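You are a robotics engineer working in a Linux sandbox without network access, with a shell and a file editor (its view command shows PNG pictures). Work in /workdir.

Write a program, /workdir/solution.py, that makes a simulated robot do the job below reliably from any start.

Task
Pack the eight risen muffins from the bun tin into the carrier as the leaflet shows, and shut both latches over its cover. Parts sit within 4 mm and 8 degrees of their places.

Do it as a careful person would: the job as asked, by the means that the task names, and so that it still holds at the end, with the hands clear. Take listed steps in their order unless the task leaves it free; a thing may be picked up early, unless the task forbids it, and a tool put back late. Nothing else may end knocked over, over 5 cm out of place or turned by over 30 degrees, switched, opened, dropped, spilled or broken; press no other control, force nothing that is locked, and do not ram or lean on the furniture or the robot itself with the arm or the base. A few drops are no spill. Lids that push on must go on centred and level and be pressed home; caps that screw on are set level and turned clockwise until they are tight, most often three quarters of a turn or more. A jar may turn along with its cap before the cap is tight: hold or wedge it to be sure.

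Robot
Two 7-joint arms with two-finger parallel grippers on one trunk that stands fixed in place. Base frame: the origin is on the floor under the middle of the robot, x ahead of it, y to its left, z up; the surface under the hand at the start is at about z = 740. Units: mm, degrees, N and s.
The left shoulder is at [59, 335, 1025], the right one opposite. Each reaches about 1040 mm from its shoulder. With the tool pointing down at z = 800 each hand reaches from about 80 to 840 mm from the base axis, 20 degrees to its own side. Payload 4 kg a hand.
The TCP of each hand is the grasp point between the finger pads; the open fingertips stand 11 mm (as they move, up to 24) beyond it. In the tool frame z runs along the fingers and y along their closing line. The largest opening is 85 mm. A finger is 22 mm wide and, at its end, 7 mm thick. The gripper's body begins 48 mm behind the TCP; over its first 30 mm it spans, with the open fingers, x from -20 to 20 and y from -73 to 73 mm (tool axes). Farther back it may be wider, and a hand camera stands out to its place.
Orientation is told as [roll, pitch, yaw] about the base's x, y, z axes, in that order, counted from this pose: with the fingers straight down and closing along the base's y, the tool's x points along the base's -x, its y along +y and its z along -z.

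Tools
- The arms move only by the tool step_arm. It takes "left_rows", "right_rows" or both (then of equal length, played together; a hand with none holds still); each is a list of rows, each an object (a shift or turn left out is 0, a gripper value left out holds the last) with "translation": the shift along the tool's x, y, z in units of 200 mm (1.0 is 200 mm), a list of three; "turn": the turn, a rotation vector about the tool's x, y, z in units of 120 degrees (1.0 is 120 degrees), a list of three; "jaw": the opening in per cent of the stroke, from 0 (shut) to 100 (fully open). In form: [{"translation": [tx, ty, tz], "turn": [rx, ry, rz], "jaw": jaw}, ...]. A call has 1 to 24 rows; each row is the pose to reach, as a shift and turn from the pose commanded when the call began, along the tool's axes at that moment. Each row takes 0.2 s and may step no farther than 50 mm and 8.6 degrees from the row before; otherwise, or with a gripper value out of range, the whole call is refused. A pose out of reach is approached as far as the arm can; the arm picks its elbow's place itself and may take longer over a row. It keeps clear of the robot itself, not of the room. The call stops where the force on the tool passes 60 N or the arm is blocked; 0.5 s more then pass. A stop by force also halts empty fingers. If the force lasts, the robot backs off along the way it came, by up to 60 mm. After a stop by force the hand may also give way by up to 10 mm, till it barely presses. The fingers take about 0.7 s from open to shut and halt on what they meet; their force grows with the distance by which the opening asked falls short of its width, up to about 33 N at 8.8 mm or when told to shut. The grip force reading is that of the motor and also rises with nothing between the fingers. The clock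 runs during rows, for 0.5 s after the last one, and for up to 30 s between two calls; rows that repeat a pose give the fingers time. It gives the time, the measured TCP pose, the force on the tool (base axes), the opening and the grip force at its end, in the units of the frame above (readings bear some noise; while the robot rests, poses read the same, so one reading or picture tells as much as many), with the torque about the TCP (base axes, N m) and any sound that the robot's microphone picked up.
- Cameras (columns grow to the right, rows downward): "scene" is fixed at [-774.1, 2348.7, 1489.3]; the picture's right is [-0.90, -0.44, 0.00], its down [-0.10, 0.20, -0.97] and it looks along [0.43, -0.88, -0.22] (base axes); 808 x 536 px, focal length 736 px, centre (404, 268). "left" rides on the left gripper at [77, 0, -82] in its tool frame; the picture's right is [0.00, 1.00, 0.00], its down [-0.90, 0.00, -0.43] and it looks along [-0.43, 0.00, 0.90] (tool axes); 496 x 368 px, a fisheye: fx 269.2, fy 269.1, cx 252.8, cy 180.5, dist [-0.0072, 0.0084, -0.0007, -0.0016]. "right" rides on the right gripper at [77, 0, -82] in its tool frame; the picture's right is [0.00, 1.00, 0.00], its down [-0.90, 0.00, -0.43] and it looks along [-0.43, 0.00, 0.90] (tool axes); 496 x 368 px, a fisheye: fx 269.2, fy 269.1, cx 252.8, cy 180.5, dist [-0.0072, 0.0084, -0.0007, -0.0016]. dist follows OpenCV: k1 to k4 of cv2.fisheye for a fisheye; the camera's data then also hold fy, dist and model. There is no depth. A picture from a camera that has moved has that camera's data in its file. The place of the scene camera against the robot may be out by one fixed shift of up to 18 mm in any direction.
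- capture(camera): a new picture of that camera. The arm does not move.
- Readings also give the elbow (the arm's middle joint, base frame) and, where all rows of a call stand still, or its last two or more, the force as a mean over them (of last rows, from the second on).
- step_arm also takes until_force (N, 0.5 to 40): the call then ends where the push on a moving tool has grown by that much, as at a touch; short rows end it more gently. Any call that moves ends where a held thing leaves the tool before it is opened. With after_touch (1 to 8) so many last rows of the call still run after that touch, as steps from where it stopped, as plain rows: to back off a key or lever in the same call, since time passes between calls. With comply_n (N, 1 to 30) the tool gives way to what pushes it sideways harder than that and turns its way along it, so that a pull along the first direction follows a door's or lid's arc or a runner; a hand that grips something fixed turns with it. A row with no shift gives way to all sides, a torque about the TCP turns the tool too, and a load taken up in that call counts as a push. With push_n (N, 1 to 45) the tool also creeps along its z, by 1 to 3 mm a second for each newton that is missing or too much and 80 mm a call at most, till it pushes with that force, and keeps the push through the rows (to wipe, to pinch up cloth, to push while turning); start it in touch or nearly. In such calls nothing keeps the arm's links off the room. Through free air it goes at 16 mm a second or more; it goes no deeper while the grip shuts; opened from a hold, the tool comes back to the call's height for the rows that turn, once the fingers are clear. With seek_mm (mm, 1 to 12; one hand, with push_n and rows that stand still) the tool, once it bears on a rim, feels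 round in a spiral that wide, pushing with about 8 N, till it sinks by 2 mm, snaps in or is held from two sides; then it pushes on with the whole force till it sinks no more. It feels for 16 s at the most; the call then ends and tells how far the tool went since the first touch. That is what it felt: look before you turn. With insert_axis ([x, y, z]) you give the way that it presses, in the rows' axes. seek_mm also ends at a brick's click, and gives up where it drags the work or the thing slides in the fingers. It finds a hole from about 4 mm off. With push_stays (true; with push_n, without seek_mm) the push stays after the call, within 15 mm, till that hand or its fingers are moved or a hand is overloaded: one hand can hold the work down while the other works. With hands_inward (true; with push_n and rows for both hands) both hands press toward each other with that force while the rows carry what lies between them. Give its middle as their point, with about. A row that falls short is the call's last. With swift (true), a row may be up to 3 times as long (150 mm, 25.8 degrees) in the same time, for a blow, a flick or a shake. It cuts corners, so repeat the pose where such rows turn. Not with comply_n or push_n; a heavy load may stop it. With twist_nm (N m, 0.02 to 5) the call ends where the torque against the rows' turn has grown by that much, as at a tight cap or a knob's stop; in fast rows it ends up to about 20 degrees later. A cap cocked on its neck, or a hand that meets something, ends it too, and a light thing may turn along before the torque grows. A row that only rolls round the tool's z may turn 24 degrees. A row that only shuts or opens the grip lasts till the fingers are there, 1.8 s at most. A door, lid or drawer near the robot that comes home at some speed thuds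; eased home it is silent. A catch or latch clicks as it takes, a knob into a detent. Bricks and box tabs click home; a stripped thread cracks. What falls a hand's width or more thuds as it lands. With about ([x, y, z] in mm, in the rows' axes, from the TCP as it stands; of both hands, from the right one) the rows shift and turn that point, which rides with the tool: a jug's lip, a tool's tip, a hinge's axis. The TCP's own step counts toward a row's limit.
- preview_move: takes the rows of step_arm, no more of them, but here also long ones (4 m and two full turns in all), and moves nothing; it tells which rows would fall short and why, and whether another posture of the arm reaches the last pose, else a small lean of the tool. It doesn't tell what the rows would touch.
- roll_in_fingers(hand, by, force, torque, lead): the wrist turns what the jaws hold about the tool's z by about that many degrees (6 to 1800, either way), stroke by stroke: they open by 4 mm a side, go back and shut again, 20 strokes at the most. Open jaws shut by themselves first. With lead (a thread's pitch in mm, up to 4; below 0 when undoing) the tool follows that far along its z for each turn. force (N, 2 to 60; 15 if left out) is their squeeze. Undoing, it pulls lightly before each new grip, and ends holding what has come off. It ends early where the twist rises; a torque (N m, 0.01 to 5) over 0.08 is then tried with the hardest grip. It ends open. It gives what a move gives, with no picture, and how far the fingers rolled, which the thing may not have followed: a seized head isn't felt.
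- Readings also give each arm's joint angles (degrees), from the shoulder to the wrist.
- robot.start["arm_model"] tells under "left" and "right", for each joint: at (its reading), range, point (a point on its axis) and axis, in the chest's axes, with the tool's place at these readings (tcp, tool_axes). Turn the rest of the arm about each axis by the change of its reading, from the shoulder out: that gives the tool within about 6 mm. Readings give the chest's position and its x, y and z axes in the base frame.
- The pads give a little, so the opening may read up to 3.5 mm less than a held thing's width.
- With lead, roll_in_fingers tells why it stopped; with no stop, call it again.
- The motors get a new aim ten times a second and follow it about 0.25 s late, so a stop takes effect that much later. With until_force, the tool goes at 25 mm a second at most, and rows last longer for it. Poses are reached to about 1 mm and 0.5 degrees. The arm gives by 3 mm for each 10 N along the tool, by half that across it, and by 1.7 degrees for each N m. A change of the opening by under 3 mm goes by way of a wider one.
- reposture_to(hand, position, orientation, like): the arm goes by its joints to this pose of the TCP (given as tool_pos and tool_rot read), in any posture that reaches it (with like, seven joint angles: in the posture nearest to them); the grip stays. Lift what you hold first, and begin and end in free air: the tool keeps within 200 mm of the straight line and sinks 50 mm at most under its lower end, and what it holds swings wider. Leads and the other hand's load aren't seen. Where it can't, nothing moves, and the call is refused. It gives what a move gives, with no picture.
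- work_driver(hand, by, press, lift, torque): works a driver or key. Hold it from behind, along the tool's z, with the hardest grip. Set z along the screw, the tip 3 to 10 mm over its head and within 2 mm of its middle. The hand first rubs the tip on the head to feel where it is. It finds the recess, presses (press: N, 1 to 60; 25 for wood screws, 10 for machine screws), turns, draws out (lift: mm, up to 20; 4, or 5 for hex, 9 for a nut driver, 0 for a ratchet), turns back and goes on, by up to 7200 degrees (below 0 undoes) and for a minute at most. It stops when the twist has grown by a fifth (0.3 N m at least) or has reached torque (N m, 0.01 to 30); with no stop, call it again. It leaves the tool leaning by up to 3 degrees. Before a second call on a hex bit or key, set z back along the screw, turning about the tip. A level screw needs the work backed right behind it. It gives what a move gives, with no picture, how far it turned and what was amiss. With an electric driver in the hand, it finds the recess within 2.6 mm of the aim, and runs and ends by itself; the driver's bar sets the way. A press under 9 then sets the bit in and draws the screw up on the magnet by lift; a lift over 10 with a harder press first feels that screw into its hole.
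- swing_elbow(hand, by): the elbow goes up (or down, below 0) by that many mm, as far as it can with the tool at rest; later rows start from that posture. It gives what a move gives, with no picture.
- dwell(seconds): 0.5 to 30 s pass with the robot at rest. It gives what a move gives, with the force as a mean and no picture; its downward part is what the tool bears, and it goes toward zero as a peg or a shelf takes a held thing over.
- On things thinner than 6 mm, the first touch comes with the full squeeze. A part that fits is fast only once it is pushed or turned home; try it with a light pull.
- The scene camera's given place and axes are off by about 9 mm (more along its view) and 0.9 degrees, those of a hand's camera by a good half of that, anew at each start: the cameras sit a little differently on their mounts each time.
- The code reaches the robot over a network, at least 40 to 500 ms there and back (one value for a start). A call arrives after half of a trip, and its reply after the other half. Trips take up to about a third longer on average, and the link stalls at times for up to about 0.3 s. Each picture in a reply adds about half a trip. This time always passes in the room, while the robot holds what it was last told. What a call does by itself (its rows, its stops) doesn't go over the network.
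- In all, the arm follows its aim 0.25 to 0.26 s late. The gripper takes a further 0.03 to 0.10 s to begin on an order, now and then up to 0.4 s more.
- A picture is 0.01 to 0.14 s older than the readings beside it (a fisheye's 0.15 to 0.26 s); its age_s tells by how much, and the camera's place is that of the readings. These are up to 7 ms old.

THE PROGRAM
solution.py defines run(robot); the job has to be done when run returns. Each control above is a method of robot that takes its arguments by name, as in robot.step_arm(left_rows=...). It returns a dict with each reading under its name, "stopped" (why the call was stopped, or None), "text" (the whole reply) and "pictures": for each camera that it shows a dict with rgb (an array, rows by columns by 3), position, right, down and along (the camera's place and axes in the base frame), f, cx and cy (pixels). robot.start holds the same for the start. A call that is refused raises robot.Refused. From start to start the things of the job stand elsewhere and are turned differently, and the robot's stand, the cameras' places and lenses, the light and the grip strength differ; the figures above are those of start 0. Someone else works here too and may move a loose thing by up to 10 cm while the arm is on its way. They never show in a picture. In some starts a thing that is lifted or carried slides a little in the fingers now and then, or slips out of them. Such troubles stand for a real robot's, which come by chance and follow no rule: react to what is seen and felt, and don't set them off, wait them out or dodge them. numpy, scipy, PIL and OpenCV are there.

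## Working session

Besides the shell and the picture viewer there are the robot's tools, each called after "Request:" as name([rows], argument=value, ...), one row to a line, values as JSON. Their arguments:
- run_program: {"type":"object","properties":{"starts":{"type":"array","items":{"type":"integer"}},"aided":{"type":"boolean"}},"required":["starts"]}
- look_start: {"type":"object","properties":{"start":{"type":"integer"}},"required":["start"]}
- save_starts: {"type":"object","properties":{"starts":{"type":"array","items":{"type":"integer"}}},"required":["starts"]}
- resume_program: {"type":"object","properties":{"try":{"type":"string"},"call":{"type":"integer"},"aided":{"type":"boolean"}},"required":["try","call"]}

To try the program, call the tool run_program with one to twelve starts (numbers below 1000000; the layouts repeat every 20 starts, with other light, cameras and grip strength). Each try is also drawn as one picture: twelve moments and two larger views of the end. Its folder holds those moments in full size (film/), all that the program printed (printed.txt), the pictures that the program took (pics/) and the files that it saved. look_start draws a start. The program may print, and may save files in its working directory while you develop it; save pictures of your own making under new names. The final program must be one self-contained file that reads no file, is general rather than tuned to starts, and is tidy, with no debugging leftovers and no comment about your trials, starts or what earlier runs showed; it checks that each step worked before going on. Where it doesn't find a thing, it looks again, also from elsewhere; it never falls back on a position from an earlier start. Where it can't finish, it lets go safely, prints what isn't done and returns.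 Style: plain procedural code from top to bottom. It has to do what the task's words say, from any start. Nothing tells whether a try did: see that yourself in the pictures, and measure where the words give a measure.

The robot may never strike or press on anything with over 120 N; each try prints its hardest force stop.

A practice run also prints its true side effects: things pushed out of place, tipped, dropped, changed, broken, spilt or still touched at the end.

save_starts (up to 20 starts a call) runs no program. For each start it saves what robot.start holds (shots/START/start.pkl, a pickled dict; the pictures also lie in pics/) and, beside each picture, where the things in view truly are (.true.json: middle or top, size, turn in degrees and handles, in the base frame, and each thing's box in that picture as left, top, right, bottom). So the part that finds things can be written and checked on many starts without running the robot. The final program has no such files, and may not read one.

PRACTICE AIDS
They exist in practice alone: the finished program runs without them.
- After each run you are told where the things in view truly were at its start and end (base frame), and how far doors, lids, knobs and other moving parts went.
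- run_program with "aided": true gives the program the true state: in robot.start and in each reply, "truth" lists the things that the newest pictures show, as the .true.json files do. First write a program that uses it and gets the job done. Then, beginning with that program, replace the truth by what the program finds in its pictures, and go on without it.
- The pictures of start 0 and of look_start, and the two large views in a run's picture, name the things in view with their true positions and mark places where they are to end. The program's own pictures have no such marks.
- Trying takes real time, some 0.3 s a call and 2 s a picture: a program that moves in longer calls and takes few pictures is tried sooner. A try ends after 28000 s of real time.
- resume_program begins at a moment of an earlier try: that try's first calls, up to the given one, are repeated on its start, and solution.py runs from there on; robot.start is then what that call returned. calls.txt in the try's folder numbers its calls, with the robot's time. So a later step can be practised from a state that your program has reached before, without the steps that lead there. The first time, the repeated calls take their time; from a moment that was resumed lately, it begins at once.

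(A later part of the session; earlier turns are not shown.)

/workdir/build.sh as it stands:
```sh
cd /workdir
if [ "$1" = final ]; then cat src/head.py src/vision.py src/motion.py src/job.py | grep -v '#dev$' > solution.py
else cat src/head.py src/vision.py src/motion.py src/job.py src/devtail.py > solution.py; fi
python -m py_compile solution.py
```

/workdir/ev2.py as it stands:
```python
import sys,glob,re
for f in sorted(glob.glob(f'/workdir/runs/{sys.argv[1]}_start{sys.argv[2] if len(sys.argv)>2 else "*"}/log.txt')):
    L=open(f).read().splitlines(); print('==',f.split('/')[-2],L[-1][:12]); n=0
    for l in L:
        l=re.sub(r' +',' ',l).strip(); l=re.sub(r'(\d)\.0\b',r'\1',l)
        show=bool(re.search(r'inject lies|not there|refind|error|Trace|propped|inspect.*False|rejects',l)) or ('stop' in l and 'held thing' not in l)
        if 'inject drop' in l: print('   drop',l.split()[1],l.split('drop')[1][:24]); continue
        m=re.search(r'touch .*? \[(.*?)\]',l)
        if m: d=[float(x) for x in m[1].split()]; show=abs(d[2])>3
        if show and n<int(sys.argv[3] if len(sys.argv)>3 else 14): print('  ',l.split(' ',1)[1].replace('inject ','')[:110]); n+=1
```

```bash
cd /workdir; sed -n 145,320p src/job.py
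```

```text
    for name, area in (('leaflet', (480, 840, -500, 150)), ('tin', WORKSPACE)):
        for q in search(name, views, area, least=0.55)[:1]:
            forget(known(name, False))
            add(name, q)
    carrier = [thing for thing in S.things if thing.packed]
    if not carrier:
        return
    for name in ('legged deck', 'flat deck', 'cover'):
        if not known(name, True):
            alike = known('legged deck', False) if name == 'flat deck' else []
            q, support = find(name, unobstructed(views, alike), WORKSPACE)
            log('found', name, q, support)  #dev
            if support > 0.4:
                forget(known(name, False))
                add(name, q)
    forget([thing for thing in S.things if thing.name in COLOURS + ('sunken',) and not thing.packed])
    beside = unobstructed(views, carrier)
    for colour in COLOURS:
        for q in search(colour, beside, WORKSPACE):
            add('sunken' if is_sunken(beside, q) else colour, locate(colour, q, views, ground(colour, q))[0])
        found = known(colour, True) + known(colour, False)
        if len(found) < 2:  # one may have fallen into the carrier or onto its side
            q, support = find(colour, unobstructed(views, found + known('sunken', False)), WORKSPACE)
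            log('found', colour, q, support)  #dev
            if support > 0.5:
                add(colour, q)
    log('things', ' '.join('%s(%d,%d)' % (t.name[:4], *t.q[:2]) for t in S.things))  #dev


def calibrate():
    """Find the base, and from views of it all round the error of the camera's mount."""
    for attempt in range(4):
        table = survey(attempt)
        matches = search('base', table, WORKSPACE, least=0.55)
        if not matches:
            continue
        q, views = matches[0], []
        for turn, height, offset, pitch in ((-270, 290, 0, 15), (-190, 245, 60, 0), (-110, 330, 30, 15), (-30, 240, 80, 0)):
            yaw = bearing(q[:3] - SHOULDER) + turn
            views.append(look_from(put([-offset, 0, height], np.r_[q[:3], yaw, 0, 0]), pitch, yaw))
        q, support = fit('base', q, views, [10, 10, 0, 5, 0, 0], (20, 12, 6, 3, 2, 2), calibrate=True)
        log('calibrate', q, support, S.mount)  #dev
        if support > 0.65:
            q = fit('base', q, views + table, [2, 2, 0, 2, 0, 0], (6, 3, 2, 2), calibrate=True)[0]
            log('calibrate', q, S.mount)  #dev
            add('base', q, packed=True)
            note_things(table)
            return
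        S.mount = np.zeros(6)
    raise RuntimeError('the base was not found')


def overview():
    """Two views of the carrier from above, side by side, with its pose brought up to date."""
    for attempt in range(4):
        q = landmark().q
        yaw = bearing(q[:3] - SHOULDER) - 180 + (0, 50, -50, 90)[attempt]
        height = max(thing.q[2] + SOLIDS[thing.name][-1][3] for thing in S.things if within(thing.q, q, 95))
        place = np.r_[q[:2], max(height + 190, 1000) + 40 * attempt, yaw, 0, 0]
        views = [look_from(put([-30, side, 0], place), 12, yaw) for side in (-60, 60)]
        if find_carrier(views) and apart(landmark().q, q) < 25:
            if known('legged deck', True):  # the decks have some play in the base
                q, support = fit('base', base_pose(), unobstructed(views, [landmark()]), [3, 3, 0, 1, 0, 0], (6, 4, 2))
                log('base', (q - base_pose())[[0, 1, 3]], support)  #dev
                if support > 0.6:
                    known('base', True)[0].q = q
            return views
    raise RuntimeError('the carrier is lost from sight')


def inspect(parts):
    """Look which of these parts sit in their places; gives those that do not."""
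    views = overview()
    missing = list(parts)
    for name in dict.fromkeys(part[0] for part in parts):
        height = seat(parts[0])[2]
        forget([thing for thing in S.things if thing.name == name and within(thing.q, base_pose(), 95)])
        for q in search(name, views, around(base_pose(), 100), height, 0.5):
            turn, tilt = 5 * (name in PERIOD), 3 * (name in DECKS)
            q, support = fit(name, q, views, [10, 10, 10, turn, tilt, tilt], (16, 9, 5, 3, 2))
            if support < 0.4 or not within(q, base_pose(), 95):
                log('inspect rejects', name, q, support)  #dev
                continue
            if name in COLOURS:  # it may stand askew on its ring
                askew = fit(name, q, views, [20, 20, 10, 0, 15, 15], (3, 2, 2))[0]
                q = askew if np.hypot(*askew[4:]) > 8 else q
            fits = [part for part in missing if part[0] == name and sits(q, part)]
            log('inspect', name, min((turned_like(q, name, seat(p)[3]) - seat(p) for p in parts), key=lambda d: np.hypot(*d[:2])), support, bool(fits))  #dev
            add(name, np.r_[q[:2], height, q[3], 0, 0] if fits else q, packed=bool(fits))
            missing = [part for part in missing if part not in fits]
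    return missing


def sits(q, part):
    place = seat(part)
    off = turned_like(q, part[0], place[3]) - place
    play, rise = (2.6, 5.5) if part[0] in COLOURS else (3.5, 3)
    return np.hypot(*off[:2]) < play and abs(off[2]) < rise and abs(off[3]) < 4 and np.hypot(*off[4:]) < 1.5


# ---------------------------------------------------------------- picking and placing

GRIPS = {  # height of the spot that is gripped, opening to approach, opening to hold, opening to let go
    'flat deck': (24, 47, 0, 45), 'legged deck': (70, 47, 0, 45), 'cover': (117, 47, 0, 45),
    **dict.fromkeys(COLOURS, (22, 70, 48.5, 65))}
HOVERS = {  # heights over its seat: for the first look, for the last look, of the rim it has to pass, and the lowest
    'flat deck': (48, 29, 19.5, -6), 'legged deck': (55, 24, 16, -6), 'cover': (92, 20, 8, -6),
    **dict.fromkeys(COLOURS, (48, 17, 8, 1))}  # a muffin is not pressed down, for that would drag the deck along


def grip_pose(name, q, pitch, yaw, floor=0.0):
    """The tool pose that grips a part at q, tilted along with it, with the fingertips no lower than the floor."""
    pose, spot = np.r_[0, 0, 0, 0, pitch, yaw], put([0, 0, GRIPS[name][0]], q)
    axes = turned(np.r_[0, 0, 0, 0, q[4:]]) @ rot(pose)
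    if name not in COLOURS:
        return tool_pose(frame(spot - 14 * axes[:, 2], axes), pose)
    pose = tool_pose(frame(spot - 10.3 * axes[:, 2], axes), pose)
    lowest = pose[2] + fingertip(53) * axes[2, 2] - 11 * abs(axes[2, 0])
    bottom = put(lathe((19.5, 0)), q)[:, 2].min()
    return raised(pose, max(max(floor + 30 * abs(axes[2, 1]), bottom + 11) - lowest, 0))


def floor_at(q):
    """How low the fingertips may go beside a muffin."""
    middle = put([0, 0, 22], q)
    return TABLE + (24.5 if within(middle, base_pose(), 95) else 17.5 if in_tin(middle) else 0)


def awkward(pose):
    """A cost for leaning the tool, most of all sideways or toward its camera, and for winding it up."""
    return abs(pose[3]) / 10 + abs(pose[4]) / (40 if pose[4] > 0 else 20) + (winding(pose) / 200) ** 2


def plan(thing, place):
    """Choose the pitch of the tool, and its yaws for picking the thing up and for setting it down."""
    name, q = thing.name, thing.q
    others = [other for other in S.things if other is not thing]
    yaws = np.arange(-375, 90, 15.0) + (q[3] % 15 if name in PERIOD else 0)
    if name == 'cover':
        yaws = yaws[np.abs(wrap(yaws - q[3], 180)) < 1]
    best = (np.inf, None)
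    for pitch in range(-15, 61, 5):
        picks = [grip_pose(name, q, pitch, yaw, floor_at(q)) for yaw in yaws]
        for yaw, pick, cost in zip(yaws, picks, crowding(picks, GRIPS[name][1], others)):
            shallow = max((put([0, 0, GRIPS[name][0]], q) - pick[:3]) @ rot(pick)[:, 2] - 16, 0)
            cost += awkward(pick) + shallow + (abs(wrap(yaw - q[3], 90)) / 60 if name in DECKS else 0)
            if cost > best[0] or not (-36 < pick[4] < 61 and reachable(pick) and reachable(raised(pick, 110))):
                continue
            period = PERIOD.get(name, 90)
            first = (place[3] + (45 if name in COLOURS else yaw - q[3])) % period - 540
            ends = [grip_pose(name, place, pitch, turn) for turn in np.arange(first, 90, period)]
            ends = [pose for pose in ends if reachable(pose) and reachable(raised(pose, 90))]
            if not ends:
                continue
            for end, more in zip(ends, crowding([raised(pose, 15) for pose in ends], GRIPS[name][3], others)):
                total = cost + more + awkward(end) + abs(winding(end) - winding(pick)) / 300
                if total < best[0]:
                    best = (total, (pitch, yaw, end[5]))
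    S.cost = best[0]  #dev
    if best[1] is None:
        raise RuntimeError(f'no grip reaches the {name}')
    return best[1]


def pick(thing, pitch, yaw):
    """Look at the thing closely and grip it; false if it is not there or the grip comes to nothing."""
    name, q = thing.name, thing.q
    _, opening, closed, _ = GRIPS[name]
    grip = grip_pose(name, q, pitch, yaw, floor_at(q))
    views = []
    unsure = name == 'cover' or q[2] != ground(name, q)  # height and tilt show best from two sides
    for side in (-70, 70) if unsure else (0,):
        travel(in_free_air(grip + np.r_[side * rot(grip)[:2, 1], max(110, 905 - grip[2]), 0, 0, 0]), 85)
        views.append(look())
    q, support = locate(name, q, views, ground(name, q))
    if support < 0.45 or (name in COLOURS and is_sunken(views, q)):
```

```bash
cd /workdir; sh build.sh; python ev2.py 033 235 90
```

```text
== 033_start235 1634.5 #209 
   #25 not there any more red
   drop #45  legged deck [ 50.5 -108
   #46 lies ('legged deck', 565, -312, 787, 7)
   #56 pick legged deck (0, -82) [ 0. -0.3 0.1 -0.1 -0.2 0.2] propped
   drop #68  legged deck [ 12.5 -27.
   #70 refind [ 504.1 -161.2 740. 87.2 0. 0. ] 0.56
   #72 inspect legged deck [ 30.3 -62.3 -3.5 0.5 0.4 2.3] 0.98 False
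   #81 pick legged deck (0, -182) [-0.1 -0.3 -0. 0. -0. 0.1] propped
   #83 inspect legged deck [ 30.2 -59.2 -3.8 1.5 1.1 1.8] 0.97 False
   #91 pick legged deck (0, -181) [-1.8 0.2 2.9 0.3 1.2 1.7] propped
   #123 touch green [0.1 0.4 3.4 0.1 0. 0.2] True
   #125 touch green [ 0.1 0.5 3.3 -0.4 -0.1 -0.5] True
   drop #130  cover [ -3. -159.9 0. 0
   #131 lies ('carrier cover', 519, -367, 813, 8)
   #132 inspect rejects cover [480.3 -74.3 751.7 -3.1 0. 0. ] 0.23
   #141 pick cover (0, -143) [ 3.2 -1.1 -1.1 0.5 -0.4 -1.6] propped
   #143 inspect rejects cover [486.1 -76.2 725.7 -3.2 0. 0. ] 0.27
   #151 inspect pink [-0.9 -2.6 -2.1 0. 0. 0. ] 0.93 False
   #151 inspect green [ 0.6 -2.9 -1.2 0. 0. 0. ] 0.88 False
   #154 pick pink (0, -135) [-0.2 -0.7 0.4 0. -0.9 -0.3] propped
   #159 pick green (0, -90) [-0.4 1.1 2.4 0. -0. 2.7] propped
   drop #166  cover [ -0.7 -31.9 0. 0
   #167 lies ('carrier cover', 486, -260, 838, 28)
   #168 inspect rejects cover [ 481.5 -269.8 770.6 67.6 0. 0. ] 0.40
   #168 inspect rejects cover [475.7 -74.1 750.2 -3.2 0. 0. ] 0.23
   #177 pick cover (0, -112) [-1.2 1. 0.4 0.4 0.7 0.8] propped
   #179 inspect rejects cover [471.1 -74.1 752.6 -3. 0. 0. ] 0.20
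   #179 inspect rejects cover [ 531.8 -227.9 751.3 2. 0. 0. ] 0.09
   #187 inspect pink [ 2.8 1.1 -1.8 0. 0. 0. ] 0.93 False
   #190 pick pink (0, -135) [-0.3 -0.7 0.1 0. -2.2 0.5] propped
```

```bash
cd /workdir; sh build.sh; cp solution.py sol_034.py; grep -c WHICH solution.py; cat ev.py
```

```text
0
import sys,glob,re
for f in sorted(glob.glob(f'/workdir/runs/{sys.argv[1]}_start*/log.txt'),key=lambda f:int(re.search(r'start(\d+)',f)[1])):
    L=open(f).read().splitlines(); print('==',f.split('/')[-2],L[-1][:12]); seen=set()
    for l in L:
        l=re.sub(r' +',' ',l); show=bool(re.search(r'stop|not there|refind|error|False|inject|Trace',l))
        m=re.search(r'grasp \[(.*?)\] \[(.*)\] (\S+)$',l)
        if m: show=max(abs(float(x)) for x in m[1].split())>2.3 or float(m[3])<0.45
        m=re.search(r'(track|\d base) .*\[(.*?)\] (\S+)$',l)
        if m: show=max(abs(float(x)) for x in m[2].split())>3.5 or float(m[3])<0.5 and m[1]=='track'
        m=re.search(r'touch .*? \[(.*?)\]',l)
        if m: d=[float(x) for x in m[1].split()]; show=abs(d[2])>2.2
        m=re.search(r'latch start \[(.*?)\]',l)
        if m: show=float(m[1].split()[2])>1.5
        m=re.search(r'latch white \S+ (\S+)',l)
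        if m: show=m[1]=='None' or 0.3<float(m[1])<0.8
        if ' things ' in l: n=l.split()[1]; show=n not in('#5','#9'); l=l[:20]
        if show: print('  ',l[:150])
```

Request:
run_program(starts=[240,241,242,243,244,245,246,247,248,249,250,251])

```text
start 240: the program ran to its end; ended at 812 s after 404 calls; force stops 0; side effects: none; picture: runs/034_start240/film.png
truly, at the start (base frame, mm): carrier base middle [439.0, -152.0, 751.0], turned 81.0 degrees; flat deck middle [280.0, -431.0, 756.0], turned -91.0 degrees; legged deck middle [479.0, -392.0, 779.0], turned -86.0 degrees; small red muffin middle [297.0, 115.0, 759.0], turned -35.0 degrees; small yellow muffin middle [247.0, 286.0, 756.0], turned 131.0 degrees; small red muffin middle [271.0, -271.0, 756.0], turned 150.0 degrees; small yellow muffin middle [443.0, 115.0, 759.0], turned 106.0 degrees; small green muffin middle [604.0, 178.0, 756.0], turned -168.0 degrees; small pink muffin middle [277.0, -62.0, 756.0], turned -160.0 degrees; small green muffin middle [527.0, 59.0, 756.0], turned -77.0 degrees; small pink muffin middle [455.0, 277.0, 756.0], turned 122.0 degrees; carrier cover middle [421.0, -671.0, 801.0], turned 131.0 degrees; carrier left latch middle [421.0, -265.0, 755.0], turned to 65.0 degrees (shut 0.0, open 65.0); carrier leaflet middle [705.0, -110.0, 873.0], turned -95.0 degrees; carrier right latch middle [458.0, -39.0, 755.0], turned to 65.0 degrees (shut 0.0, open 65.0); sunken muffin middle [370.0, 115.0, 755.0], turned 12.0 degrees
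truly, at the end (base frame, mm): carrier base middle [439.0, -153.0, 751.0], turned 80.0 degrees; flat deck middle [439.0, -153.0, 760.0], turned -10.0 degrees; legged deck middle [438.0, -154.0, 786.0], turned -10.0 degrees; small red muffin middle [471.0, -199.0, 763.0], turned -44.0 degrees; small yellow muffin middle [484.0, -120.0, 763.0], turned 77.0 degrees; small red muffin middle [406.0, -108.0, 763.0], turned 149.0 degrees; small yellow muffin middle [393.0, -186.0, 763.0], turned 96.0 degrees; small green muffin middle [471.0, -199.0, 812.0], turned 166.0 degrees; small pink muffin middle [392.0, -186.0, 812.0], turned 177.0 degrees; small green muffin middle [406.0, -107.0, 812.0], turned -70.0 degrees; small pink muffin middle [484.0, -121.0, 812.0], turned 82.0 degrees; carrier cover middle [439.0, -153.0, 817.0], turned -99.0 degrees; carrier left latch middle [423.0, -251.0, 763.0], turned to 0.1 degrees (shut 0.0, open 65.0); carrier right latch middle [456.0, -55.0, 763.0], turned to 0.0 degrees (shut 0.0, open 65.0); carrier leaflet middle [705.0, -110.0, 873.0], turned -95.0 degrees; folded blue t-shirt middle [542.0, 521.0, 771.0], turned -89.0 degrees
truly, parts that move: carrier left latch turns from 0 (shut) to 65 (open) degrees: 65 at the start, 0.1 to 65 on the way, 0.1 at the end; carrier right latch turns from 0 (shut) to 65 (open) degrees: 65 at the start, 0 to 65 on the way, 0 at the end
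Done: the muffins are packed and both latches are shut.

start 241: the program ran to its end; ended at 553 s after 304 calls; force stops 0; side effects: none; picture: runs/034_start241/film.png
truly, at the start (base frame, mm): carrier base middle [496.0, -193.0, 751.0], turned -174.0 degrees; flat deck middle [344.0, -443.0, 756.0], turned -89.0 degrees; legged deck middle [559.0, -439.0, 779.0], turned -84.0 degrees; small red muffin middle [317.0, -235.0, 756.0], turned -114.0 degrees; small yellow muffin middle [420.0, 138.0, 759.0], turned 40.0 degrees; small red muffin middle [493.0, -8.0, 759.0], turned 31.0 degrees; small yellow muffin middle [328.0, 254.0, 756.0], turned 82.0 degrees; small green muffin middle [347.0, 138.0, 759.0], turned -7.0 degrees; small pink muffin middle [444.0, 237.0, 756.0], turned -89.0 degrees; small green muffin middle [420.0, -8.0, 759.0], turned 125.0 degrees; small pink muffin middle [570.0, 131.0, 756.0], turned -109.0 degrees; carrier cover middle [415.0, -723.0, 801.0], turned 15.0 degrees; sunken muffin middle [420.0, 65.0, 755.0], turned 12.0 degrees; bun tin middle [420.0, 65.0, 748.0], turned -90.0 degrees; carrier right latch middle [382.0, -205.0, 755.0], turned to 65.0 degrees (shut 0.0, open 65.0); carrier left latch middle [610.0, -181.0, 755.0], turned to 65.0 degrees (shut 0.0, open 65.0)
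truly, at the end (base frame, mm): carrier base middle [495.0, -193.0, 751.0], turned -174.0 degrees; flat deck middle [494.0, -193.0, 760.0], turned -84.0 degrees; legged deck middle [494.0, -193.0, 786.0], turned -84.0 degrees; small red muffin middle [459.0, -237.0, 763.0], turned -122.0 degrees; small yellow muffin middle [451.0, -157.0, 763.0], turned 46.0 degrees; small red muffin middle [530.0, -149.0, 763.0], turned 38.0 degrees; small yellow muffin middle [538.0, -228.0, 763.0], turned 27.0 degrees; small green muffin middle [459.0, -237.0, 812.0], turned -47.0 degrees; small pink muffin middle [538.0, -228.0, 812.0], turned -128.0 degrees; small green muffin middle [530.0, -149.0, 812.0], turned 101.0 degrees; small pink muffin middle [451.0, -157.0, 812.0], turned -73.0 degrees; carrier cover middle [494.0, -193.0, 817.0], turned 6.0 degrees; carrier right latch middle [396.0, -204.0, 763.0], turned to 0.1 degrees (shut 0.0, open 65.0); carrier left latch middle [594.0, -183.0, 763.0], turned to 0.0 degrees (shut 0.0, open 65.0); carrier leaflet middle [741.0, -99.0, 873.0], turned -88.0 degrees; sunken muffin middle [420.0, 65.0, 755.0], turned 12.0 degrees
truly, parts that move: carrier right latch turns from 0 (shut) to 65 (open) degrees: 65 at the start, 0.1 to 65 on the way, 0.1 at the end; carrier left latch turns from 0 (shut) to 65 (open) degrees: 65 at the start, 0 to 65 on the way, 0 at the end
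Done: the muffins are packed and both latches are shut.

start 242: the program ran to its end; ended at 552 s after 297 calls; force stops 0; side effects: none; picture: runs/034_start242/film.png
truly, at the start (base frame, mm): carrier base middle [468.0, -202.0, 751.0], turned -110.0 degrees; flat deck middle [335.0, -457.0, 756.0], turned -93.0 degrees; legged deck middle [525.0, -433.0, 779.0], turned -91.0 degrees; small red muffin middle [347.0, 65.0, 759.0], turned -35.0 degrees; small yellow muffin middle [590.0, 17.0, 756.0], turned -66.0 degrees; small red muffin middle [562.0, 100.0, 756.0], turned -176.0 degrees; small yellow muffin middle [633.0, 213.0, 756.0], turned 50.0 degrees; small green muffin middle [347.0, 138.0, 759.0], turned -7.0 degrees; small pink muffin middle [347.0, -8.0, 759.0], turned 78.0 degrees; small green muffin middle [420.0, -8.0, 759.0], turned 125.0 degrees; small pink muffin middle [445.0, 247.0, 756.0], turned 117.0 degrees; carrier cover middle [433.0, -679.0, 801.0], turned -1.0 degrees; carrier left latch middle [508.0, -94.0, 755.0], turned to 65.0 degrees (shut 0.0, open 65.0); carrier right latch middle [429.0, -310.0, 755.0], turned to 65.0 degrees (shut 0.0, open 65.0); carrier leaflet middle [752.0, -203.0, 873.0], turned -93.0 degrees; sunken muffin middle [420.0, 65.0, 755.0], turned 12.0 degrees
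truly, at the end (base frame, mm): carrier base middle [469.0, -200.0, 751.0], turned -110.0 degrees; flat deck middle [469.0, -200.0, 760.0], turned -20.0 degrees; legged deck middle [469.0, -201.0, 786.0], turned -20.0 degrees; small red muffin middle [445.0, -149.0, 763.0], turned -55.0 degrees; small yellow muffin middle [418.0, -224.0, 763.0], turned -86.0 degrees; small red muffin middle [493.0, -252.0, 763.0], turned -151.0 degrees; small yellow muffin middle [520.0, -176.0, 763.0], turned 33.0 degrees; small green muffin middle [493.0, -252.0, 812.0], turned -56.0 degrees; small pink muffin middle [418.0, -224.0, 812.0], turned 58.0 degrees; small green muffin middle [445.0, -149.0, 812.0], turned 104.0 degrees; small pink muffin middle [520.0, -176.0, 812.0], turned 82.0 degrees; carrier cover middle [470.0, -200.0, 817.0], turned 70.0 degrees; carrier right latch middle [435.0, -294.0, 763.0], turned to 0.1 degrees (shut 0.0, open 65.0); carrier left latch middle [503.0, -107.0, 763.0], turned to 0.0 degrees (shut 0.0, open 65.0); carrier leaflet middle [752.0, -203.0, 873.0], turned -93.0 degrees; sunken muffin middle [420.0, 65.0, 755.0], turned 12.0 degrees
truly, parts that move: carrier left latch turns from 0 (shut) to 65 (open) degrees: 65 at the start, 0 to 65 on the way, 0 at the end; carrier right latch turns from 0 (shut) to 65 (open) degrees: 65 at the start, 0.1 to 65 on the way, 0.1 at the end
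Done: the muffins are packed and both latches are shut.

start 243: the program ran to its end; ended at 515 s after 315 calls; force stops 0; side effects: none; picture: runs/034_start243/film.png
truly, at the start (base frame, mm): carrier base middle [461.0, -198.0, 751.0], turned -94.0 degrees; flat deck middle [298.0, -408.0, 756.0], turned -89.0 degrees; legged deck middle [488.0, -405.0, 779.0], turned -91.0 degrees; small red muffin middle [281.0, -125.0, 756.0], turned 15.0 degrees; small yellow muffin middle [370.0, 188.0, 759.0], turned 40.0 degrees; small red muffin middle [537.0, -17.0, 756.0], turned -114.0 degrees; small yellow muffin middle [565.0, 201.0, 756.0], turned -86.0 degrees; small green muffin middle [498.0, 293.0, 756.0], turned 155.0 degrees; small pink muffin middle [297.0, 42.0, 759.0], turned 78.0 degrees; small green muffin middle [388.0, -35.0, 756.0], turned -98.0 degrees; small pink muffin middle [325.0, 305.0, 756.0], turned -111.0 degrees; carrier cover middle [446.0, -621.0, 801.0], turned -162.0 degrees; carrier right latch middle [452.0, -312.0, 755.0], turned to 65.0 degrees (shut 0.0, open 65.0); carrier left latch middle [470.0, -84.0, 755.0], turned to 65.0 degrees (shut 0.0, open 65.0); sunken muffin middle [370.0, 115.0, 755.0], turned 12.0 degrees; bun tin middle [370.0, 115.0, 748.0], turned -90.0 degrees
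truly, at the end (base frame, mm): carrier base middle [460.0, -197.0, 751.0], turned -95.0 degrees; flat deck middle [460.0, -197.0, 760.0], turned -5.0 degrees; legged deck middle [460.0, -198.0, 786.0], turned -95.0 degrees; small red muffin middle [424.0, -154.0, 763.0], turned -5.0 degrees; small yellow muffin middle [416.0, -234.0, 763.0], turned -10.0 degrees; small red muffin middle [497.0, -240.0, 763.0], turned -133.0 degrees; small yellow muffin middle [502.0, -161.0, 763.0], turned -106.0 degrees; small green muffin middle [498.0, -240.0, 812.0], turned 105.0 degrees; small pink muffin middle [417.0, -234.0, 812.0], turned 28.0 degrees; small green muffin middle [425.0, -154.0, 812.0], turned -132.0 degrees; small pink muffin middle [504.0, -161.0, 812.0], turned -160.0 degrees; carrier cover middle [460.0, -197.0, 817.0], turned -95.0 degrees; carrier right latch middle [452.0, -296.0, 763.0], turned to 0.1 degrees (shut 0.0, open 65.0); carrier left latch middle [469.0, -98.0, 763.0], turned to 0.0 degrees (shut 0.0, open 65.0); carrier leaflet middle [703.0, -122.0, 873.0], turned -93.0 degrees; folded blue t-shirt middle [542.0, 521.0, 771.0], turned -89.0 degrees
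truly, parts that move: carrier right latch turns from 0 (shut) to 65 (open) degrees: 65 at the start, 0.1 to 65 on the way, 0.1 at the end; carrier left latch turns from 0 (shut) to 65 (open) degrees: 65 at the start, 0 to 65 on the way, 0 at the end
Done: the muffins are packed and both latches are shut.

start 244: the program ran to its end; ended at 599 s after 334 calls; force stops 0; side effects: none; picture: runs/034_start244/film.png
truly, at the start (base frame, mm): carrier base middle [440.0, -133.0, 751.0], turned -97.0 degrees; flat deck middle [294.0, -423.0, 756.0], turned -82.0 degrees; legged deck middle [484.0, -374.0, 779.0], turned -86.0 degrees; small red muffin middle [297.0, 115.0, 759.0], turned -35.0 degrees; small yellow muffin middle [370.0, 188.0, 759.0], turned 40.0 degrees; small red muffin middle [527.0, 31.0, 756.0], turned 107.0 degrees; small yellow muffin middle [443.0, 115.0, 759.0], turned 106.0 degrees; small green muffin middle [387.0, 311.0, 756.0], turned 136.0 degrees; small pink muffin middle [276.0, 257.0, 756.0], turned -136.0 degrees; small green muffin middle [276.0, -240.0, 756.0], turned -166.0 degrees; small pink muffin middle [497.0, 251.0, 757.0], turned -133.0 degrees; carrier cover middle [354.0, -647.0, 801.0], turned 19.0 degrees; carrier right latch middle [426.0, -247.0, 755.0], turned to 65.0 degrees (shut 0.0, open 65.0); sunken muffin middle [370.0, 115.0, 755.0], turned 12.0 degrees; bun tin middle [370.0, 115.0, 748.0], turned -90.0 degrees; carrier left latch middle [454.0, -20.0, 755.0], turned to 65.0 degrees (shut 0.0, open 65.0)
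truly, at the end (base frame, mm): carrier base middle [440.0, -134.0, 751.0], turned -97.0 degrees; flat deck middle [440.0, -135.0, 760.0], turned -7.0 degrees; legged deck middle [441.0, -135.0, 786.0], turned -7.0 degrees; small red muffin middle [474.0, -180.0, 763.0], turned -41.0 degrees; small yellow muffin middle [484.0, -100.0, 763.0], turned 3.0 degrees; small red muffin middle [405.0, -90.0, 763.0], turned 115.0 degrees; small yellow muffin middle [395.0, -170.0, 763.0], turned 98.0 degrees; small green muffin middle [474.0, -180.0, 812.0], turned 97.0 degrees; small pink muffin middle [485.0, -101.0, 812.0], turned 172.0 degrees; small green muffin middle [406.0, -91.0, 812.0], turned 165.0 degrees; small pink muffin middle [396.0, -169.0, 812.0], turned -170.0 degrees; carrier cover middle [441.0, -134.0, 817.0], turned 83.0 degrees; carrier right latch middle [427.0, -233.0, 763.0], turned to 0.1 degrees (shut 0.0, open 65.0); carrier left latch middle [452.0, -35.0, 763.0], turned to 0.0 degrees (shut 0.0, open 65.0); carrier leaflet middle [706.0, -164.0, 873.0], turned -88.0 degrees; folded blue t-shirt middle [542.0, 521.0, 771.0], turned -89.0 degrees
truly, parts that move: carrier right latch turns from 0 (shut) to 65 (open) degrees: 65 at the start, 0.1 to 65 on the way, 0.1 at the end; carrier left latch turns from 0 (shut) to 65 (open) degrees: 65 at the start, 0 to 65 on the way, 0 at the end
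Done: the muffins are packed and both latches are shut.

start 245: the program ran to its end; ended at 520 s after 300 calls; force stops 0; side effects: none; picture: runs/034_start245/film.png
truly, at the start (base frame, mm): carrier base middle [507.0, -204.0, 751.0], turned -59.0 degrees; flat deck middle [389.0, -518.0, 756.0], turned -102.0 degrees; legged deck middle [600.0, -526.0, 779.0], turned -99.0 degrees; small red muffin middle [443.0, 233.0, 756.0], turned -156.0 degrees; small yellow muffin middle [332.0, 251.0, 756.0], turned -123.0 degrees; small red muffin middle [493.0, -8.0, 759.0], turned 31.0 degrees; small yellow muffin middle [493.0, 65.0, 759.0], turned 106.0 degrees; small green muffin middle [347.0, 138.0, 759.0], turned -7.0 degrees; small pink muffin middle [347.0, -8.0, 759.0], turned 78.0 degrees; small green muffin middle [581.0, 74.0, 756.0], turned 49.0 degrees; small pink muffin middle [671.0, 201.0, 756.0], turned -77.0 degrees; carrier cover middle [383.0, -743.0, 801.0], turned 88.0 degrees; carrier left latch middle [448.0, -105.0, 755.0], turned to 65.0 degrees (shut 0.0, open 65.0); carrier right latch middle [566.0, -303.0, 755.0], turned to 65.0 degrees (shut 0.0, open 65.0); carrier leaflet middle [769.0, -172.0, 873.0], turned -89.0 degrees; sunken muffin middle [420.0, 65.0, 755.0], turned 12.0 degrees
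truly, at the end (base frame, mm): carrier base middle [507.0, -204.0, 751.0], turned -59.0 degrees; flat deck middle [508.0, -205.0, 760.0], turned -59.0 degrees; legged deck middle [508.0, -205.0, 786.0], turned -59.0 degrees; small red muffin middle [563.0, -219.0, 763.0], turned 157.0 degrees; small yellow muffin middle [523.0, -150.0, 763.0], turned -167.0 degrees; small red muffin middle [454.0, -192.0, 763.0], turned 18.0 degrees; small yellow muffin middle [493.0, -259.0, 763.0], turned 46.0 degrees; small green muffin middle [562.0, -218.0, 812.0], turned -50.0 degrees; small pink muffin middle [494.0, -260.0, 812.0], turned 45.0 degrees; small green muffin middle [454.0, -190.0, 812.0], turned 81.0 degrees; small pink muffin middle [522.0, -150.0, 812.0], turned -61.0 degrees; carrier cover middle [507.0, -204.0, 817.0], turned 121.0 degrees; carrier right latch middle [558.0, -290.0, 763.0], turned to 0.1 degrees (shut 0.0, open 65.0); carrier leaflet middle [769.0, -172.0, 873.0], turned -89.0 degrees; carrier left latch middle [456.0, -119.0, 763.0], turned to 0.0 degrees (shut 0.0, open 65.0)
truly, parts that move: carrier left latch turns from 0 (shut) to 65 (open) degrees: 65 at the start, 0 to 65 on the way, 0 at the end; carrier right latch turns from 0 (shut) to 65 (open) degrees: 65 at the start, 0.1 to 65 on the way, 0.1 at the end
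Done: the muffins are packed and both latches are shut.

start 246: the program ran to its end; ended at 532 s after 301 calls; force stops 0; side effects: none; picture: runs/034_start246/film.png
truly, at the start (base frame, mm): carrier base middle [451.0, -197.0, 751.0], turned -2.0 degrees; flat deck middle [289.0, -470.0, 756.0], turned -101.0 degrees; legged deck middle [491.0, -443.0, 779.0], turned -90.0 degrees; small red muffin middle [539.0, 105.0, 756.0], turned 141.0 degrees; small yellow muffin middle [542.0, 9.0, 756.0], turned 159.0 degrees; small red muffin middle [443.0, -8.0, 759.0], turned 31.0 degrees; small yellow muffin middle [443.0, 65.0, 759.0], turned 106.0 degrees; small green muffin middle [358.0, 230.0, 756.0], turned -81.0 degrees; small pink muffin middle [297.0, -8.0, 759.0], turned 78.0 degrees; small green muffin middle [370.0, -8.0, 759.0], turned 125.0 degrees; small pink muffin middle [264.0, -98.0, 756.0], turned -127.0 degrees; carrier cover middle [365.0, -704.0, 801.0], turned -112.0 degrees; sunken muffin middle [370.0, 65.0, 755.0], turned 12.0 degrees; bun tin middle [370.0, 65.0, 748.0], turned -90.0 degrees; carrier left latch middle [337.0, -193.0, 755.0], turned to 65.0 degrees (shut 0.0, open 65.0); carrier right latch middle [566.0, -201.0, 755.0], turned to 65.0 degrees (shut 0.0, open 65.0)
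truly, at the end (base frame, mm): carrier base middle [454.0, -197.0, 751.0], turned -2.0 degrees; flat deck middle [454.0, -197.0, 760.0], turned -2.0 degrees; legged deck middle [454.0, -197.0, 786.0], turned -92.0 degrees; small red muffin middle [413.0, -235.0, 763.0], turned 108.0 degrees; small yellow muffin middle [417.0, -156.0, 763.0], turned 142.0 degrees; small red muffin middle [495.0, -159.0, 763.0], turned 29.0 degrees; small yellow muffin middle [492.0, -239.0, 763.0], turned 103.0 degrees; small green muffin middle [412.0, -236.0, 812.0], turned -126.0 degrees; small pink muffin middle [492.0, -239.0, 812.0], turned 76.0 degrees; small green muffin middle [495.0, -159.0, 812.0], turned 93.0 degrees; small pink muffin middle [415.0, -157.0, 812.0], turned -146.0 degrees; carrier cover middle [454.0, -198.0, 817.0], turned -2.0 degrees; carrier left latch middle [354.0, -193.0, 763.0], turned to 0.1 degrees (shut 0.0, open 65.0); carrier right latch middle [553.0, -201.0, 763.0], turned to 0.0 degrees (shut 0.0, open 65.0); carrier leaflet middle [705.0, -153.0, 873.0], turned -91.0 degrees; sunken muffin middle [370.0, 65.0, 755.0], turned 12.0 degrees
truly, parts that move: carrier left latch turns from 0 (shut) to 65 (open) degrees: 65 at the start, 0.1 to 65 on the way, 0.1 at the end; carrier right latch turns from 0 (shut) to 65 (open) degrees: 65 at the start, 0 to 65 on the way, 0 at the end
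Done: the muffins are packed and both latches are shut.

start 247: the program ran to its end; ended at 648 s after 350 calls; force stops 0; side effects: none; picture: runs/034_start247/film.png
truly, at the start (base frame, mm): carrier base middle [349.0, -271.0, 751.0], turned 18.0 degrees; flat deck middle [311.0, -511.0, 756.0], turned -92.0 degrees; legged deck middle [488.0, -504.0, 779.0], turned -93.0 degrees; small red muffin middle [483.0, 184.0, 756.0], turned -83.0 degrees; small yellow muffin middle [535.0, -46.0, 756.0], turned 79.0 degrees; small red muffin middle [443.0, -58.0, 759.0], turned 31.0 degrees; small yellow muffin middle [403.0, 208.0, 756.0], turned -176.0 degrees; small green muffin middle [311.0, 167.0, 756.0], turned 60.0 degrees; small pink muffin middle [297.0, -58.0, 759.0], turned 78.0 degrees; small green muffin middle [370.0, -58.0, 759.0], turned 125.0 degrees; small pink muffin middle [638.0, 17.0, 756.0], turned 7.0 degrees; carrier cover middle [417.0, -746.0, 801.0], turned 114.0 degrees; carrier right latch middle [458.0, -236.0, 755.0], turned to 65.0 degrees (shut 0.0, open 65.0); carrier leaflet middle [712.0, -377.0, 873.0], turned -89.0 degrees; sunken muffin middle [370.0, 15.0, 755.0], turned 12.0 degrees; bun tin middle [370.0, 15.0, 748.0], turned -90.0 degrees
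truly, at the end (base frame, mm): carrier base middle [348.0, -272.0, 751.0], turned 18.0 degrees; flat deck middle [348.0, -272.0, 760.0], turned -72.0 degrees; legged deck middle [348.0, -272.0, 786.0], turned -72.0 degrees; small red muffin middle [323.0, -322.0, 763.0], turned -125.0 degrees; small yellow muffin middle [298.0, -248.0, 763.0], turned 81.0 degrees; small red muffin middle [374.0, -223.0, 763.0], turned 50.0 degrees; small yellow muffin middle [398.0, -298.0, 763.0], turned 142.0 degrees; small green muffin middle [324.0, -322.0, 812.0], turned 18.0 degrees; small pink muffin middle [298.0, -247.0, 812.0], turned 97.0 degrees; small green muffin middle [373.0, -222.0, 812.0], turned 98.0 degrees; small pink muffin middle [398.0, -298.0, 812.0], turned -19.0 degrees; carrier cover middle [347.0, -272.0, 817.0], turned -162.0 degrees; carrier left latch middle [253.0, -303.0, 763.0], turned to 0.1 degrees (shut 0.0, open 65.0); carrier right latch middle [442.0, -241.0, 763.0], turned to 0.0 degrees (shut 0.0, open 65.0); folded blue t-shirt middle [542.0, 421.0, 771.0], turned -89.0 degrees
truly, parts that move: carrier right latch turns from 0 (shut) to 65 (open) degrees: 65 at the start, 0 to 65 on the way, 0 at the end; carrier left latch turns from 0 (shut) to 65 (open) degrees: 65 at the start, 0.1 to 65 on the way, 0.1 at the end
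Done: the muffins are packed and both latches are shut.

start 248: the program ran to its end; ended at 533 s after 297 calls; force stops 0; side effects: none; picture: runs/034_start248/film.png
truly, at the start (base frame, mm): carrier base middle [490.0, -117.0, 751.0], turned -96.0 degrees; flat deck middle [353.0, -359.0, 756.0], turned -9.0 degrees; legged deck middle [560.0, -353.0, 779.0], turned -102.0 degrees; small red muffin middle [347.0, 165.0, 759.0], turned -35.0 degrees; small yellow muffin middle [549.0, 329.0, 756.0], turned -145.0 degrees; small red muffin middle [316.0, -23.0, 756.0], turned -173.0 degrees; small yellow muffin middle [493.0, 165.0, 759.0], turned 106.0 degrees; small green muffin middle [347.0, 238.0, 759.0], turned -7.0 degrees; small pink muffin middle [327.0, 346.0, 756.0], turned 22.0 degrees; small green muffin middle [420.0, 92.0, 759.0], turned 125.0 degrees; small pink muffin middle [674.0, 183.0, 756.0], turned 159.0 degrees; carrier cover middle [503.0, -636.0, 801.0], turned -165.0 degrees; carrier right latch middle [479.0, -231.0, 755.0], turned to 65.0 degrees (shut 0.0, open 65.0); carrier left latch middle [501.0, -3.0, 755.0], turned to 65.0 degrees (shut 0.0, open 65.0); sunken muffin middle [420.0, 165.0, 755.0], turned 12.0 degrees; bun tin middle [420.0, 165.0, 748.0], turned -90.0 degrees
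truly, at the end (base frame, mm): carrier base middle [490.0, -116.0, 751.0], turned -96.0 degrees; flat deck middle [490.0, -116.0, 760.0], turned -6.0 degrees; legged deck middle [491.0, -116.0, 786.0], turned -96.0 degrees; small red muffin middle [526.0, -161.0, 763.0], turned -40.0 degrees; small yellow muffin middle [535.0, -82.0, 763.0], turned -180.0 degrees; small red muffin middle [456.0, -72.0, 763.0], turned 165.0 degrees; small yellow muffin middle [447.0, -152.0, 763.0], turned 100.0 degrees; small green muffin middle [527.0, -159.0, 812.0], turned -59.0 degrees; small pink muffin middle [534.0, -80.0, 812.0], turned -16.0 degrees; small green muffin middle [455.0, -73.0, 812.0], turned 103.0 degrees; small pink muffin middle [447.0, -152.0, 812.0], turned -176.0 degrees; carrier cover middle [491.0, -117.0, 817.0], turned -96.0 degrees; carrier right latch middle [480.0, -215.0, 763.0], turned to 0.1 degrees (shut 0.0, open 65.0); carrier left latch middle [500.0, -17.0, 763.0], turned to 0.0 degrees (shut 0.0, open 65.0); carrier leaflet middle [765.0, -108.0, 873.0], turned -90.0 degrees; folded blue t-shirt middle [592.0, 571.0, 771.0], turned -89.0 degrees
truly, parts that move: carrier right latch turns from 0 (shut) to 65 (open) degrees: 65 at the start, 0.1 to 65 on the way, 0.1 at the end; carrier left latch turns from 0 (shut) to 65 (open) degrees: 65 at the start, 0 to 65 on the way, 0 at the end
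Done: the muffins are packed and both latches are shut.

start 249: the program ran to its end; ended at 539 s after 299 calls; force stops 0; side effects: none; picture: runs/034_start249/film.png
truly, at the start (base frame, mm): carrier base middle [462.0, -164.0, 751.0], turned -98.0 degrees; flat deck middle [290.0, -394.0, 756.0], turned -87.0 degrees; legged deck middle [503.0, -384.0, 779.0], turned -93.0 degrees; small red muffin middle [297.0, 115.0, 759.0], turned -35.0 degrees; small yellow muffin middle [354.0, 314.0, 756.0], turned -89.0 degrees; small red muffin middle [297.0, -83.0, 756.0], turned 73.0 degrees; small yellow muffin middle [530.0, 67.0, 756.0], turned 86.0 degrees; small green muffin middle [297.0, 188.0, 759.0], turned -7.0 degrees; small pink muffin middle [249.0, 283.0, 756.0], turned -23.0 degrees; small green muffin middle [370.0, 42.0, 759.0], turned 125.0 degrees; small pink muffin middle [543.0, 167.0, 756.0], turned -160.0 degrees; carrier cover middle [415.0, -593.0, 801.0], turned -177.0 degrees; carrier right latch middle [447.0, -278.0, 755.0], turned to 65.0 degrees (shut 0.0, open 65.0); sunken muffin middle [370.0, 115.0, 755.0], turned 12.0 degrees; bun tin middle [370.0, 115.0, 748.0], turned -90.0 degrees; carrier leaflet middle [695.0, -63.0, 873.0], turned -89.0 degrees
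truly, at the end (base frame, mm): carrier base middle [462.0, -162.0, 751.0], turned -98.0 degrees; flat deck middle [461.0, -162.0, 760.0], turned -8.0 degrees; legged deck middle [461.0, -162.0, 786.0], turned -98.0 degrees; small red muffin middle [495.0, -207.0, 763.0], turned -42.0 degrees; small yellow muffin middle [505.0, -127.0, 763.0], turned -127.0 degrees; small red muffin middle [427.0, -117.0, 763.0], turned 49.0 degrees; small yellow muffin middle [416.0, -196.0, 763.0], turned 94.0 degrees; small green muffin middle [495.0, -207.0, 812.0], turned -60.0 degrees; small pink muffin middle [505.0, -127.0, 812.0], turned -78.0 degrees; small green muffin middle [427.0, -118.0, 812.0], turned 102.0 degrees; small pink muffin middle [416.0, -196.0, 812.0], turned 179.0 degrees; carrier cover middle [462.0, -162.0, 817.0], turned -98.0 degrees; carrier right latch middle [449.0, -261.0, 763.0], turned to 0.1 degrees (shut 0.0, open 65.0); carrier left latch middle [475.0, -63.0, 763.0], turned to 0.0 degrees (shut 0.0, open 65.0); carrier leaflet middle [695.0, -63.0, 873.0], turned -89.0 degrees; folded blue t-shirt middle [542.0, 521.0, 771.0], turned -89.0 degrees
truly, parts that move: carrier right latch turns from 0 (shut) to 65 (open) degrees: 65 at the start, 0.1 to 65 on the way, 0.1 at the end; carrier left latch turns from 0 (shut) to 65 (open) degrees: 65 at the start, 0 to 65 on the way, 0 at the end
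Done: the muffins are packed and both latches are shut.

start 250: the program ran to its end; ended at 528 s after 297 calls; force stops 0; side effects: none; picture: runs/034_start250/film.png
truly, at the start (base frame, mm): carrier base middle [369.0, -121.0, 751.0], turned 93.0 degrees; flat deck middle [345.0, -379.0, 756.0], turned -87.0 degrees; legged deck middle [540.0, -382.0, 779.0], turned 95.0 degrees; small red muffin middle [312.0, 283.0, 756.0], turned 17.0 degrees; small yellow muffin middle [412.0, 283.0, 756.0], turned 122.0 degrees; small red muffin middle [635.0, 66.0, 756.0], turned -27.0 degrees; small yellow muffin middle [593.0, -94.0, 756.0], turned 8.0 degrees; small green muffin middle [587.0, 204.0, 756.0], turned -163.0 degrees; small pink muffin middle [347.0, 42.0, 759.0], turned 78.0 degrees; small green muffin middle [420.0, 42.0, 759.0], turned 125.0 degrees; small pink muffin middle [503.0, 298.0, 756.0], turned -69.0 degrees; carrier cover middle [493.0, -654.0, 801.0], turned 44.0 degrees; carrier left latch middle [374.0, -235.0, 755.0], turned to 65.0 degrees (shut 0.0, open 65.0); sunken muffin middle [420.0, 115.0, 755.0], turned 12.0 degrees; bun tin middle [420.0, 115.0, 748.0], turned -90.0 degrees; carrier leaflet middle [757.0, -218.0, 873.0], turned -93.0 degrees
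truly, at the end (base frame, mm): carrier base middle [369.0, -119.0, 751.0], turned 93.0 degrees; flat deck middle [369.0, -119.0, 760.0], turned 2.0 degrees; legged deck middle [369.0, -119.0, 786.0], turned -178.0 degrees; small red muffin middle [411.0, -156.0, 763.0], turned -26.0 degrees; small yellow muffin middle [407.0, -77.0, 763.0], turned 94.0 degrees; small red muffin middle [328.0, -80.0, 763.0], turned -25.0 degrees; small yellow muffin middle [330.0, -160.0, 763.0], turned 11.0 degrees; small green muffin middle [411.0, -156.0, 812.0], turned -176.0 degrees; small pink muffin middle [331.0, -161.0, 812.0], turned 81.0 degrees; small green muffin middle [327.0, -81.0, 812.0], turned 111.0 degrees; small pink muffin middle [407.0, -77.0, 812.0], turned -97.0 degrees; carrier cover middle [368.0, -119.0, 817.0], turned 93.0 degrees; carrier left latch middle [373.0, -218.0, 763.0], turned to 0.1 degrees (shut 0.0, open 65.0); carrier right latch middle [364.0, -19.0, 763.0], turned to 0.0 degrees (shut 0.0, open 65.0); sunken muffin middle [420.0, 115.0, 755.0], turned 12.0 degrees; bun tin middle [420.0, 115.0, 748.0], turned -90.0 degrees
truly, parts that move: carrier left latch turns from 0 (shut) to 65 (open) degrees: 65 at the start, 0.1 to 65 on the way, 0.1 at the end; carrier right latch turns from 0 (shut) to 65 (open) degrees: 59.6 at the start, 0 to 59.7 on the way, 0 at the end
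Done: the muffins are packed and both latches are shut.

start 251: the program ran to its end; ended at 536 s after 299 calls; force stops 0; side effects: none; picture: runs/034_start251/film.png
truly, at the start (base frame, mm): carrier base middle [432.0, -122.0, 751.0], turned 84.0 degrees; flat deck middle [335.0, -353.0, 756.0], turned -88.0 degrees; legged deck middle [536.0, -345.0, 779.0], turned -89.0 degrees; small red muffin middle [347.0, 165.0, 759.0], turned -35.0 degrees; small yellow muffin middle [464.0, 350.0, 756.0], turned 40.0 degrees; small red muffin middle [614.0, 141.0, 756.0], turned -11.0 degrees; small yellow muffin middle [493.0, 165.0, 759.0], turned 106.0 degrees; small green muffin middle [285.0, 346.0, 756.0], turned 153.0 degrees; small pink muffin middle [347.0, 92.0, 759.0], turned 78.0 degrees; small green muffin middle [575.0, 44.0, 756.0], turned 71.0 degrees; small pink muffin middle [591.0, 241.0, 756.0], turned 158.0 degrees; carrier cover middle [514.0, -593.0, 801.0], turned 123.0 degrees; sunken muffin middle [420.0, 165.0, 755.0], turned 12.0 degrees; bun tin middle [420.0, 165.0, 748.0], turned -90.0 degrees; carrier left latch middle [420.0, -236.0, 755.0], turned to 65.0 degrees (shut 0.0, open 65.0); carrier right latch middle [444.0, -8.0, 755.0], turned to 65.0 degrees (shut 0.0, open 65.0)
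truly, at the end (base frame, mm): carrier base middle [432.0, -122.0, 751.0], turned 84.0 degrees; flat deck middle [433.0, -123.0, 760.0], turned -6.0 degrees; legged deck middle [433.0, -123.0, 786.0], turned -6.0 degrees; small red muffin middle [397.0, -79.0, 763.0], turned -41.0 degrees; small yellow muffin middle [477.0, -88.0, 763.0], turned 19.0 degrees; small red muffin middle [468.0, -167.0, 763.0], turned -33.0 degrees; small yellow muffin middle [389.0, -159.0, 763.0], turned 99.0 degrees; small green muffin middle [468.0, -166.0, 812.0], turned 101.0 degrees; small pink muffin middle [389.0, -158.0, 812.0], turned 42.0 degrees; small green muffin middle [399.0, -78.0, 812.0], turned 79.0 degrees; small pink muffin middle [477.0, -87.0, 812.0], turned 137.0 degrees; carrier cover middle [432.0, -121.0, 817.0], turned -96.0 degrees; carrier left latch middle [421.0, -221.0, 763.0], turned to 0.1 degrees (shut 0.0, open 65.0); carrier right latch middle [443.0, -23.0, 763.0], turned to 0.0 degrees (shut 0.0, open 65.0); carrier leaflet middle [770.0, -137.0, 873.0], turned -97.0 degrees; folded blue t-shirt middle [592.0, 571.0, 771.0], turned -89.0 degrees
truly, parts that move: carrier left latch turns from 0 (shut) to 65 (open) degrees: 65 at the start, 0.1 to 65 on the way, 0.1 at the end; carrier right latch turns from 0 (shut) to 65 (open) degrees: 65 at the start, 0 to 65 on the way, 0 at the end
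Done: the muffins are packed and both latches are shut.
```

```bash
cd /workdir; python ev.py 034
```

```text
== 034_start240  809.6 #101 
    212.4 #27 track base [ 0.4 -0.7 0. ] 0.42
    259.6 #33 inspect red [ 1. -2.4 0.4 0. 0. 0. ] 0.92 False
    284.4 #36 stop stopped in row 3 (right hand): the held thing left the tool; the commanded pose is now the measured one [ 406.2 -108. 814.4 2.5 -1.6 -
    298.4 #38 inspect red [ 2.1 -1.9 0.7 0. 0. 0. ] 0.90 False
    340.4 #44 things ba
    373.8 #47 stop stopped in row 3 (right hand): the held thing left the tool; the commanded pose is now the measured one [ 408.4 -108.2 812.2 2. 3.5 -7
    387.1 #49 inspect red [ 2.3 -2. 0.2 0. 0. 0. ] 0.92 False
    424.6 #55 things ba
== 034_start241  550.6 #72 l
    9.5 #-1 stop out of reach [ 484.1 49.1 1065.4 0.2 21.1 -78.5] [175.4, -51.1, 94.2, 68.6, 40.0, 82.7, 35.2]
    10.7 #-1 stop out of reach [ 485.2 48. 1076.6 0.5 21.5 -78.9] [175.3, -54.2, 86.9, 67.6, 46.1, 86.7, 31.4]
    482.4 #67 latch start [ 0.2 -0. 3.1 0. 0.2 -0.2] [-0.5, 0.2, 1.7]
== 034_start242  549.5 #72 l
    395.0 #54 track legged deck [ 0.3 -0.3 0. ] 0.48
== 034_start243  512.5 #76 l
    349.8 #54 grasp [ 1.3 -0.1 -4.6] [0. 0. 0.] 0.73
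    356.7 #55 touch green [-0.1 0.3 4.2 -0.1 -0.1 0.1] True
    367.0 #57 touch green [ 0.2 0.6 3.9 -0.1 -0. -0. ] True
    377.3 #59 touch green [ 1.3 1.5 4.2 -0.1 -0. -0. ] True
== 034_start244  596.3 #84 l
    236.7 #35 not there any more legged deck
    282.2 #43 things ba
== 034_start245  518.5 #72 l
    249.0 #36 grasp [0.1 0.5 3.6] [-0.4 -0.3 -0.1] 0.97
== 034_start246  529.8 #72 l
    462.7 #67 latch start [-0.2 0. 2.7 0.1 -0.2 0.1] [-0.3, 0.4, 1.4]
== 034_start247  645.7 #87 l
    308.1 #43 touch pink [-1.6 0. 5.6 0.1 -0.3 -0.1] True
    444.6 #62 stop stopped in row 14 (right hand): the held thing left the tool; the commanded pose is now the measured one [ 386.8 -537. 980.5 0.2 0.4 -
    495.8 #70 things ba
    534.5 #76 grasp [0.2 0.4 5.6] [0. 0. 0.] 0.93
== 034_start248  530.6 #72 l
    289.6 #42 grasp [ 0.8 0.3 -2. ] [0. 0. 0.] 0.41
== 034_start249  536.3 #72 l
== 034_start250  526.1 #72 l
    517.5 #71 latch white 1 0.41524622
== 034_start251  533.9 #72 l
```

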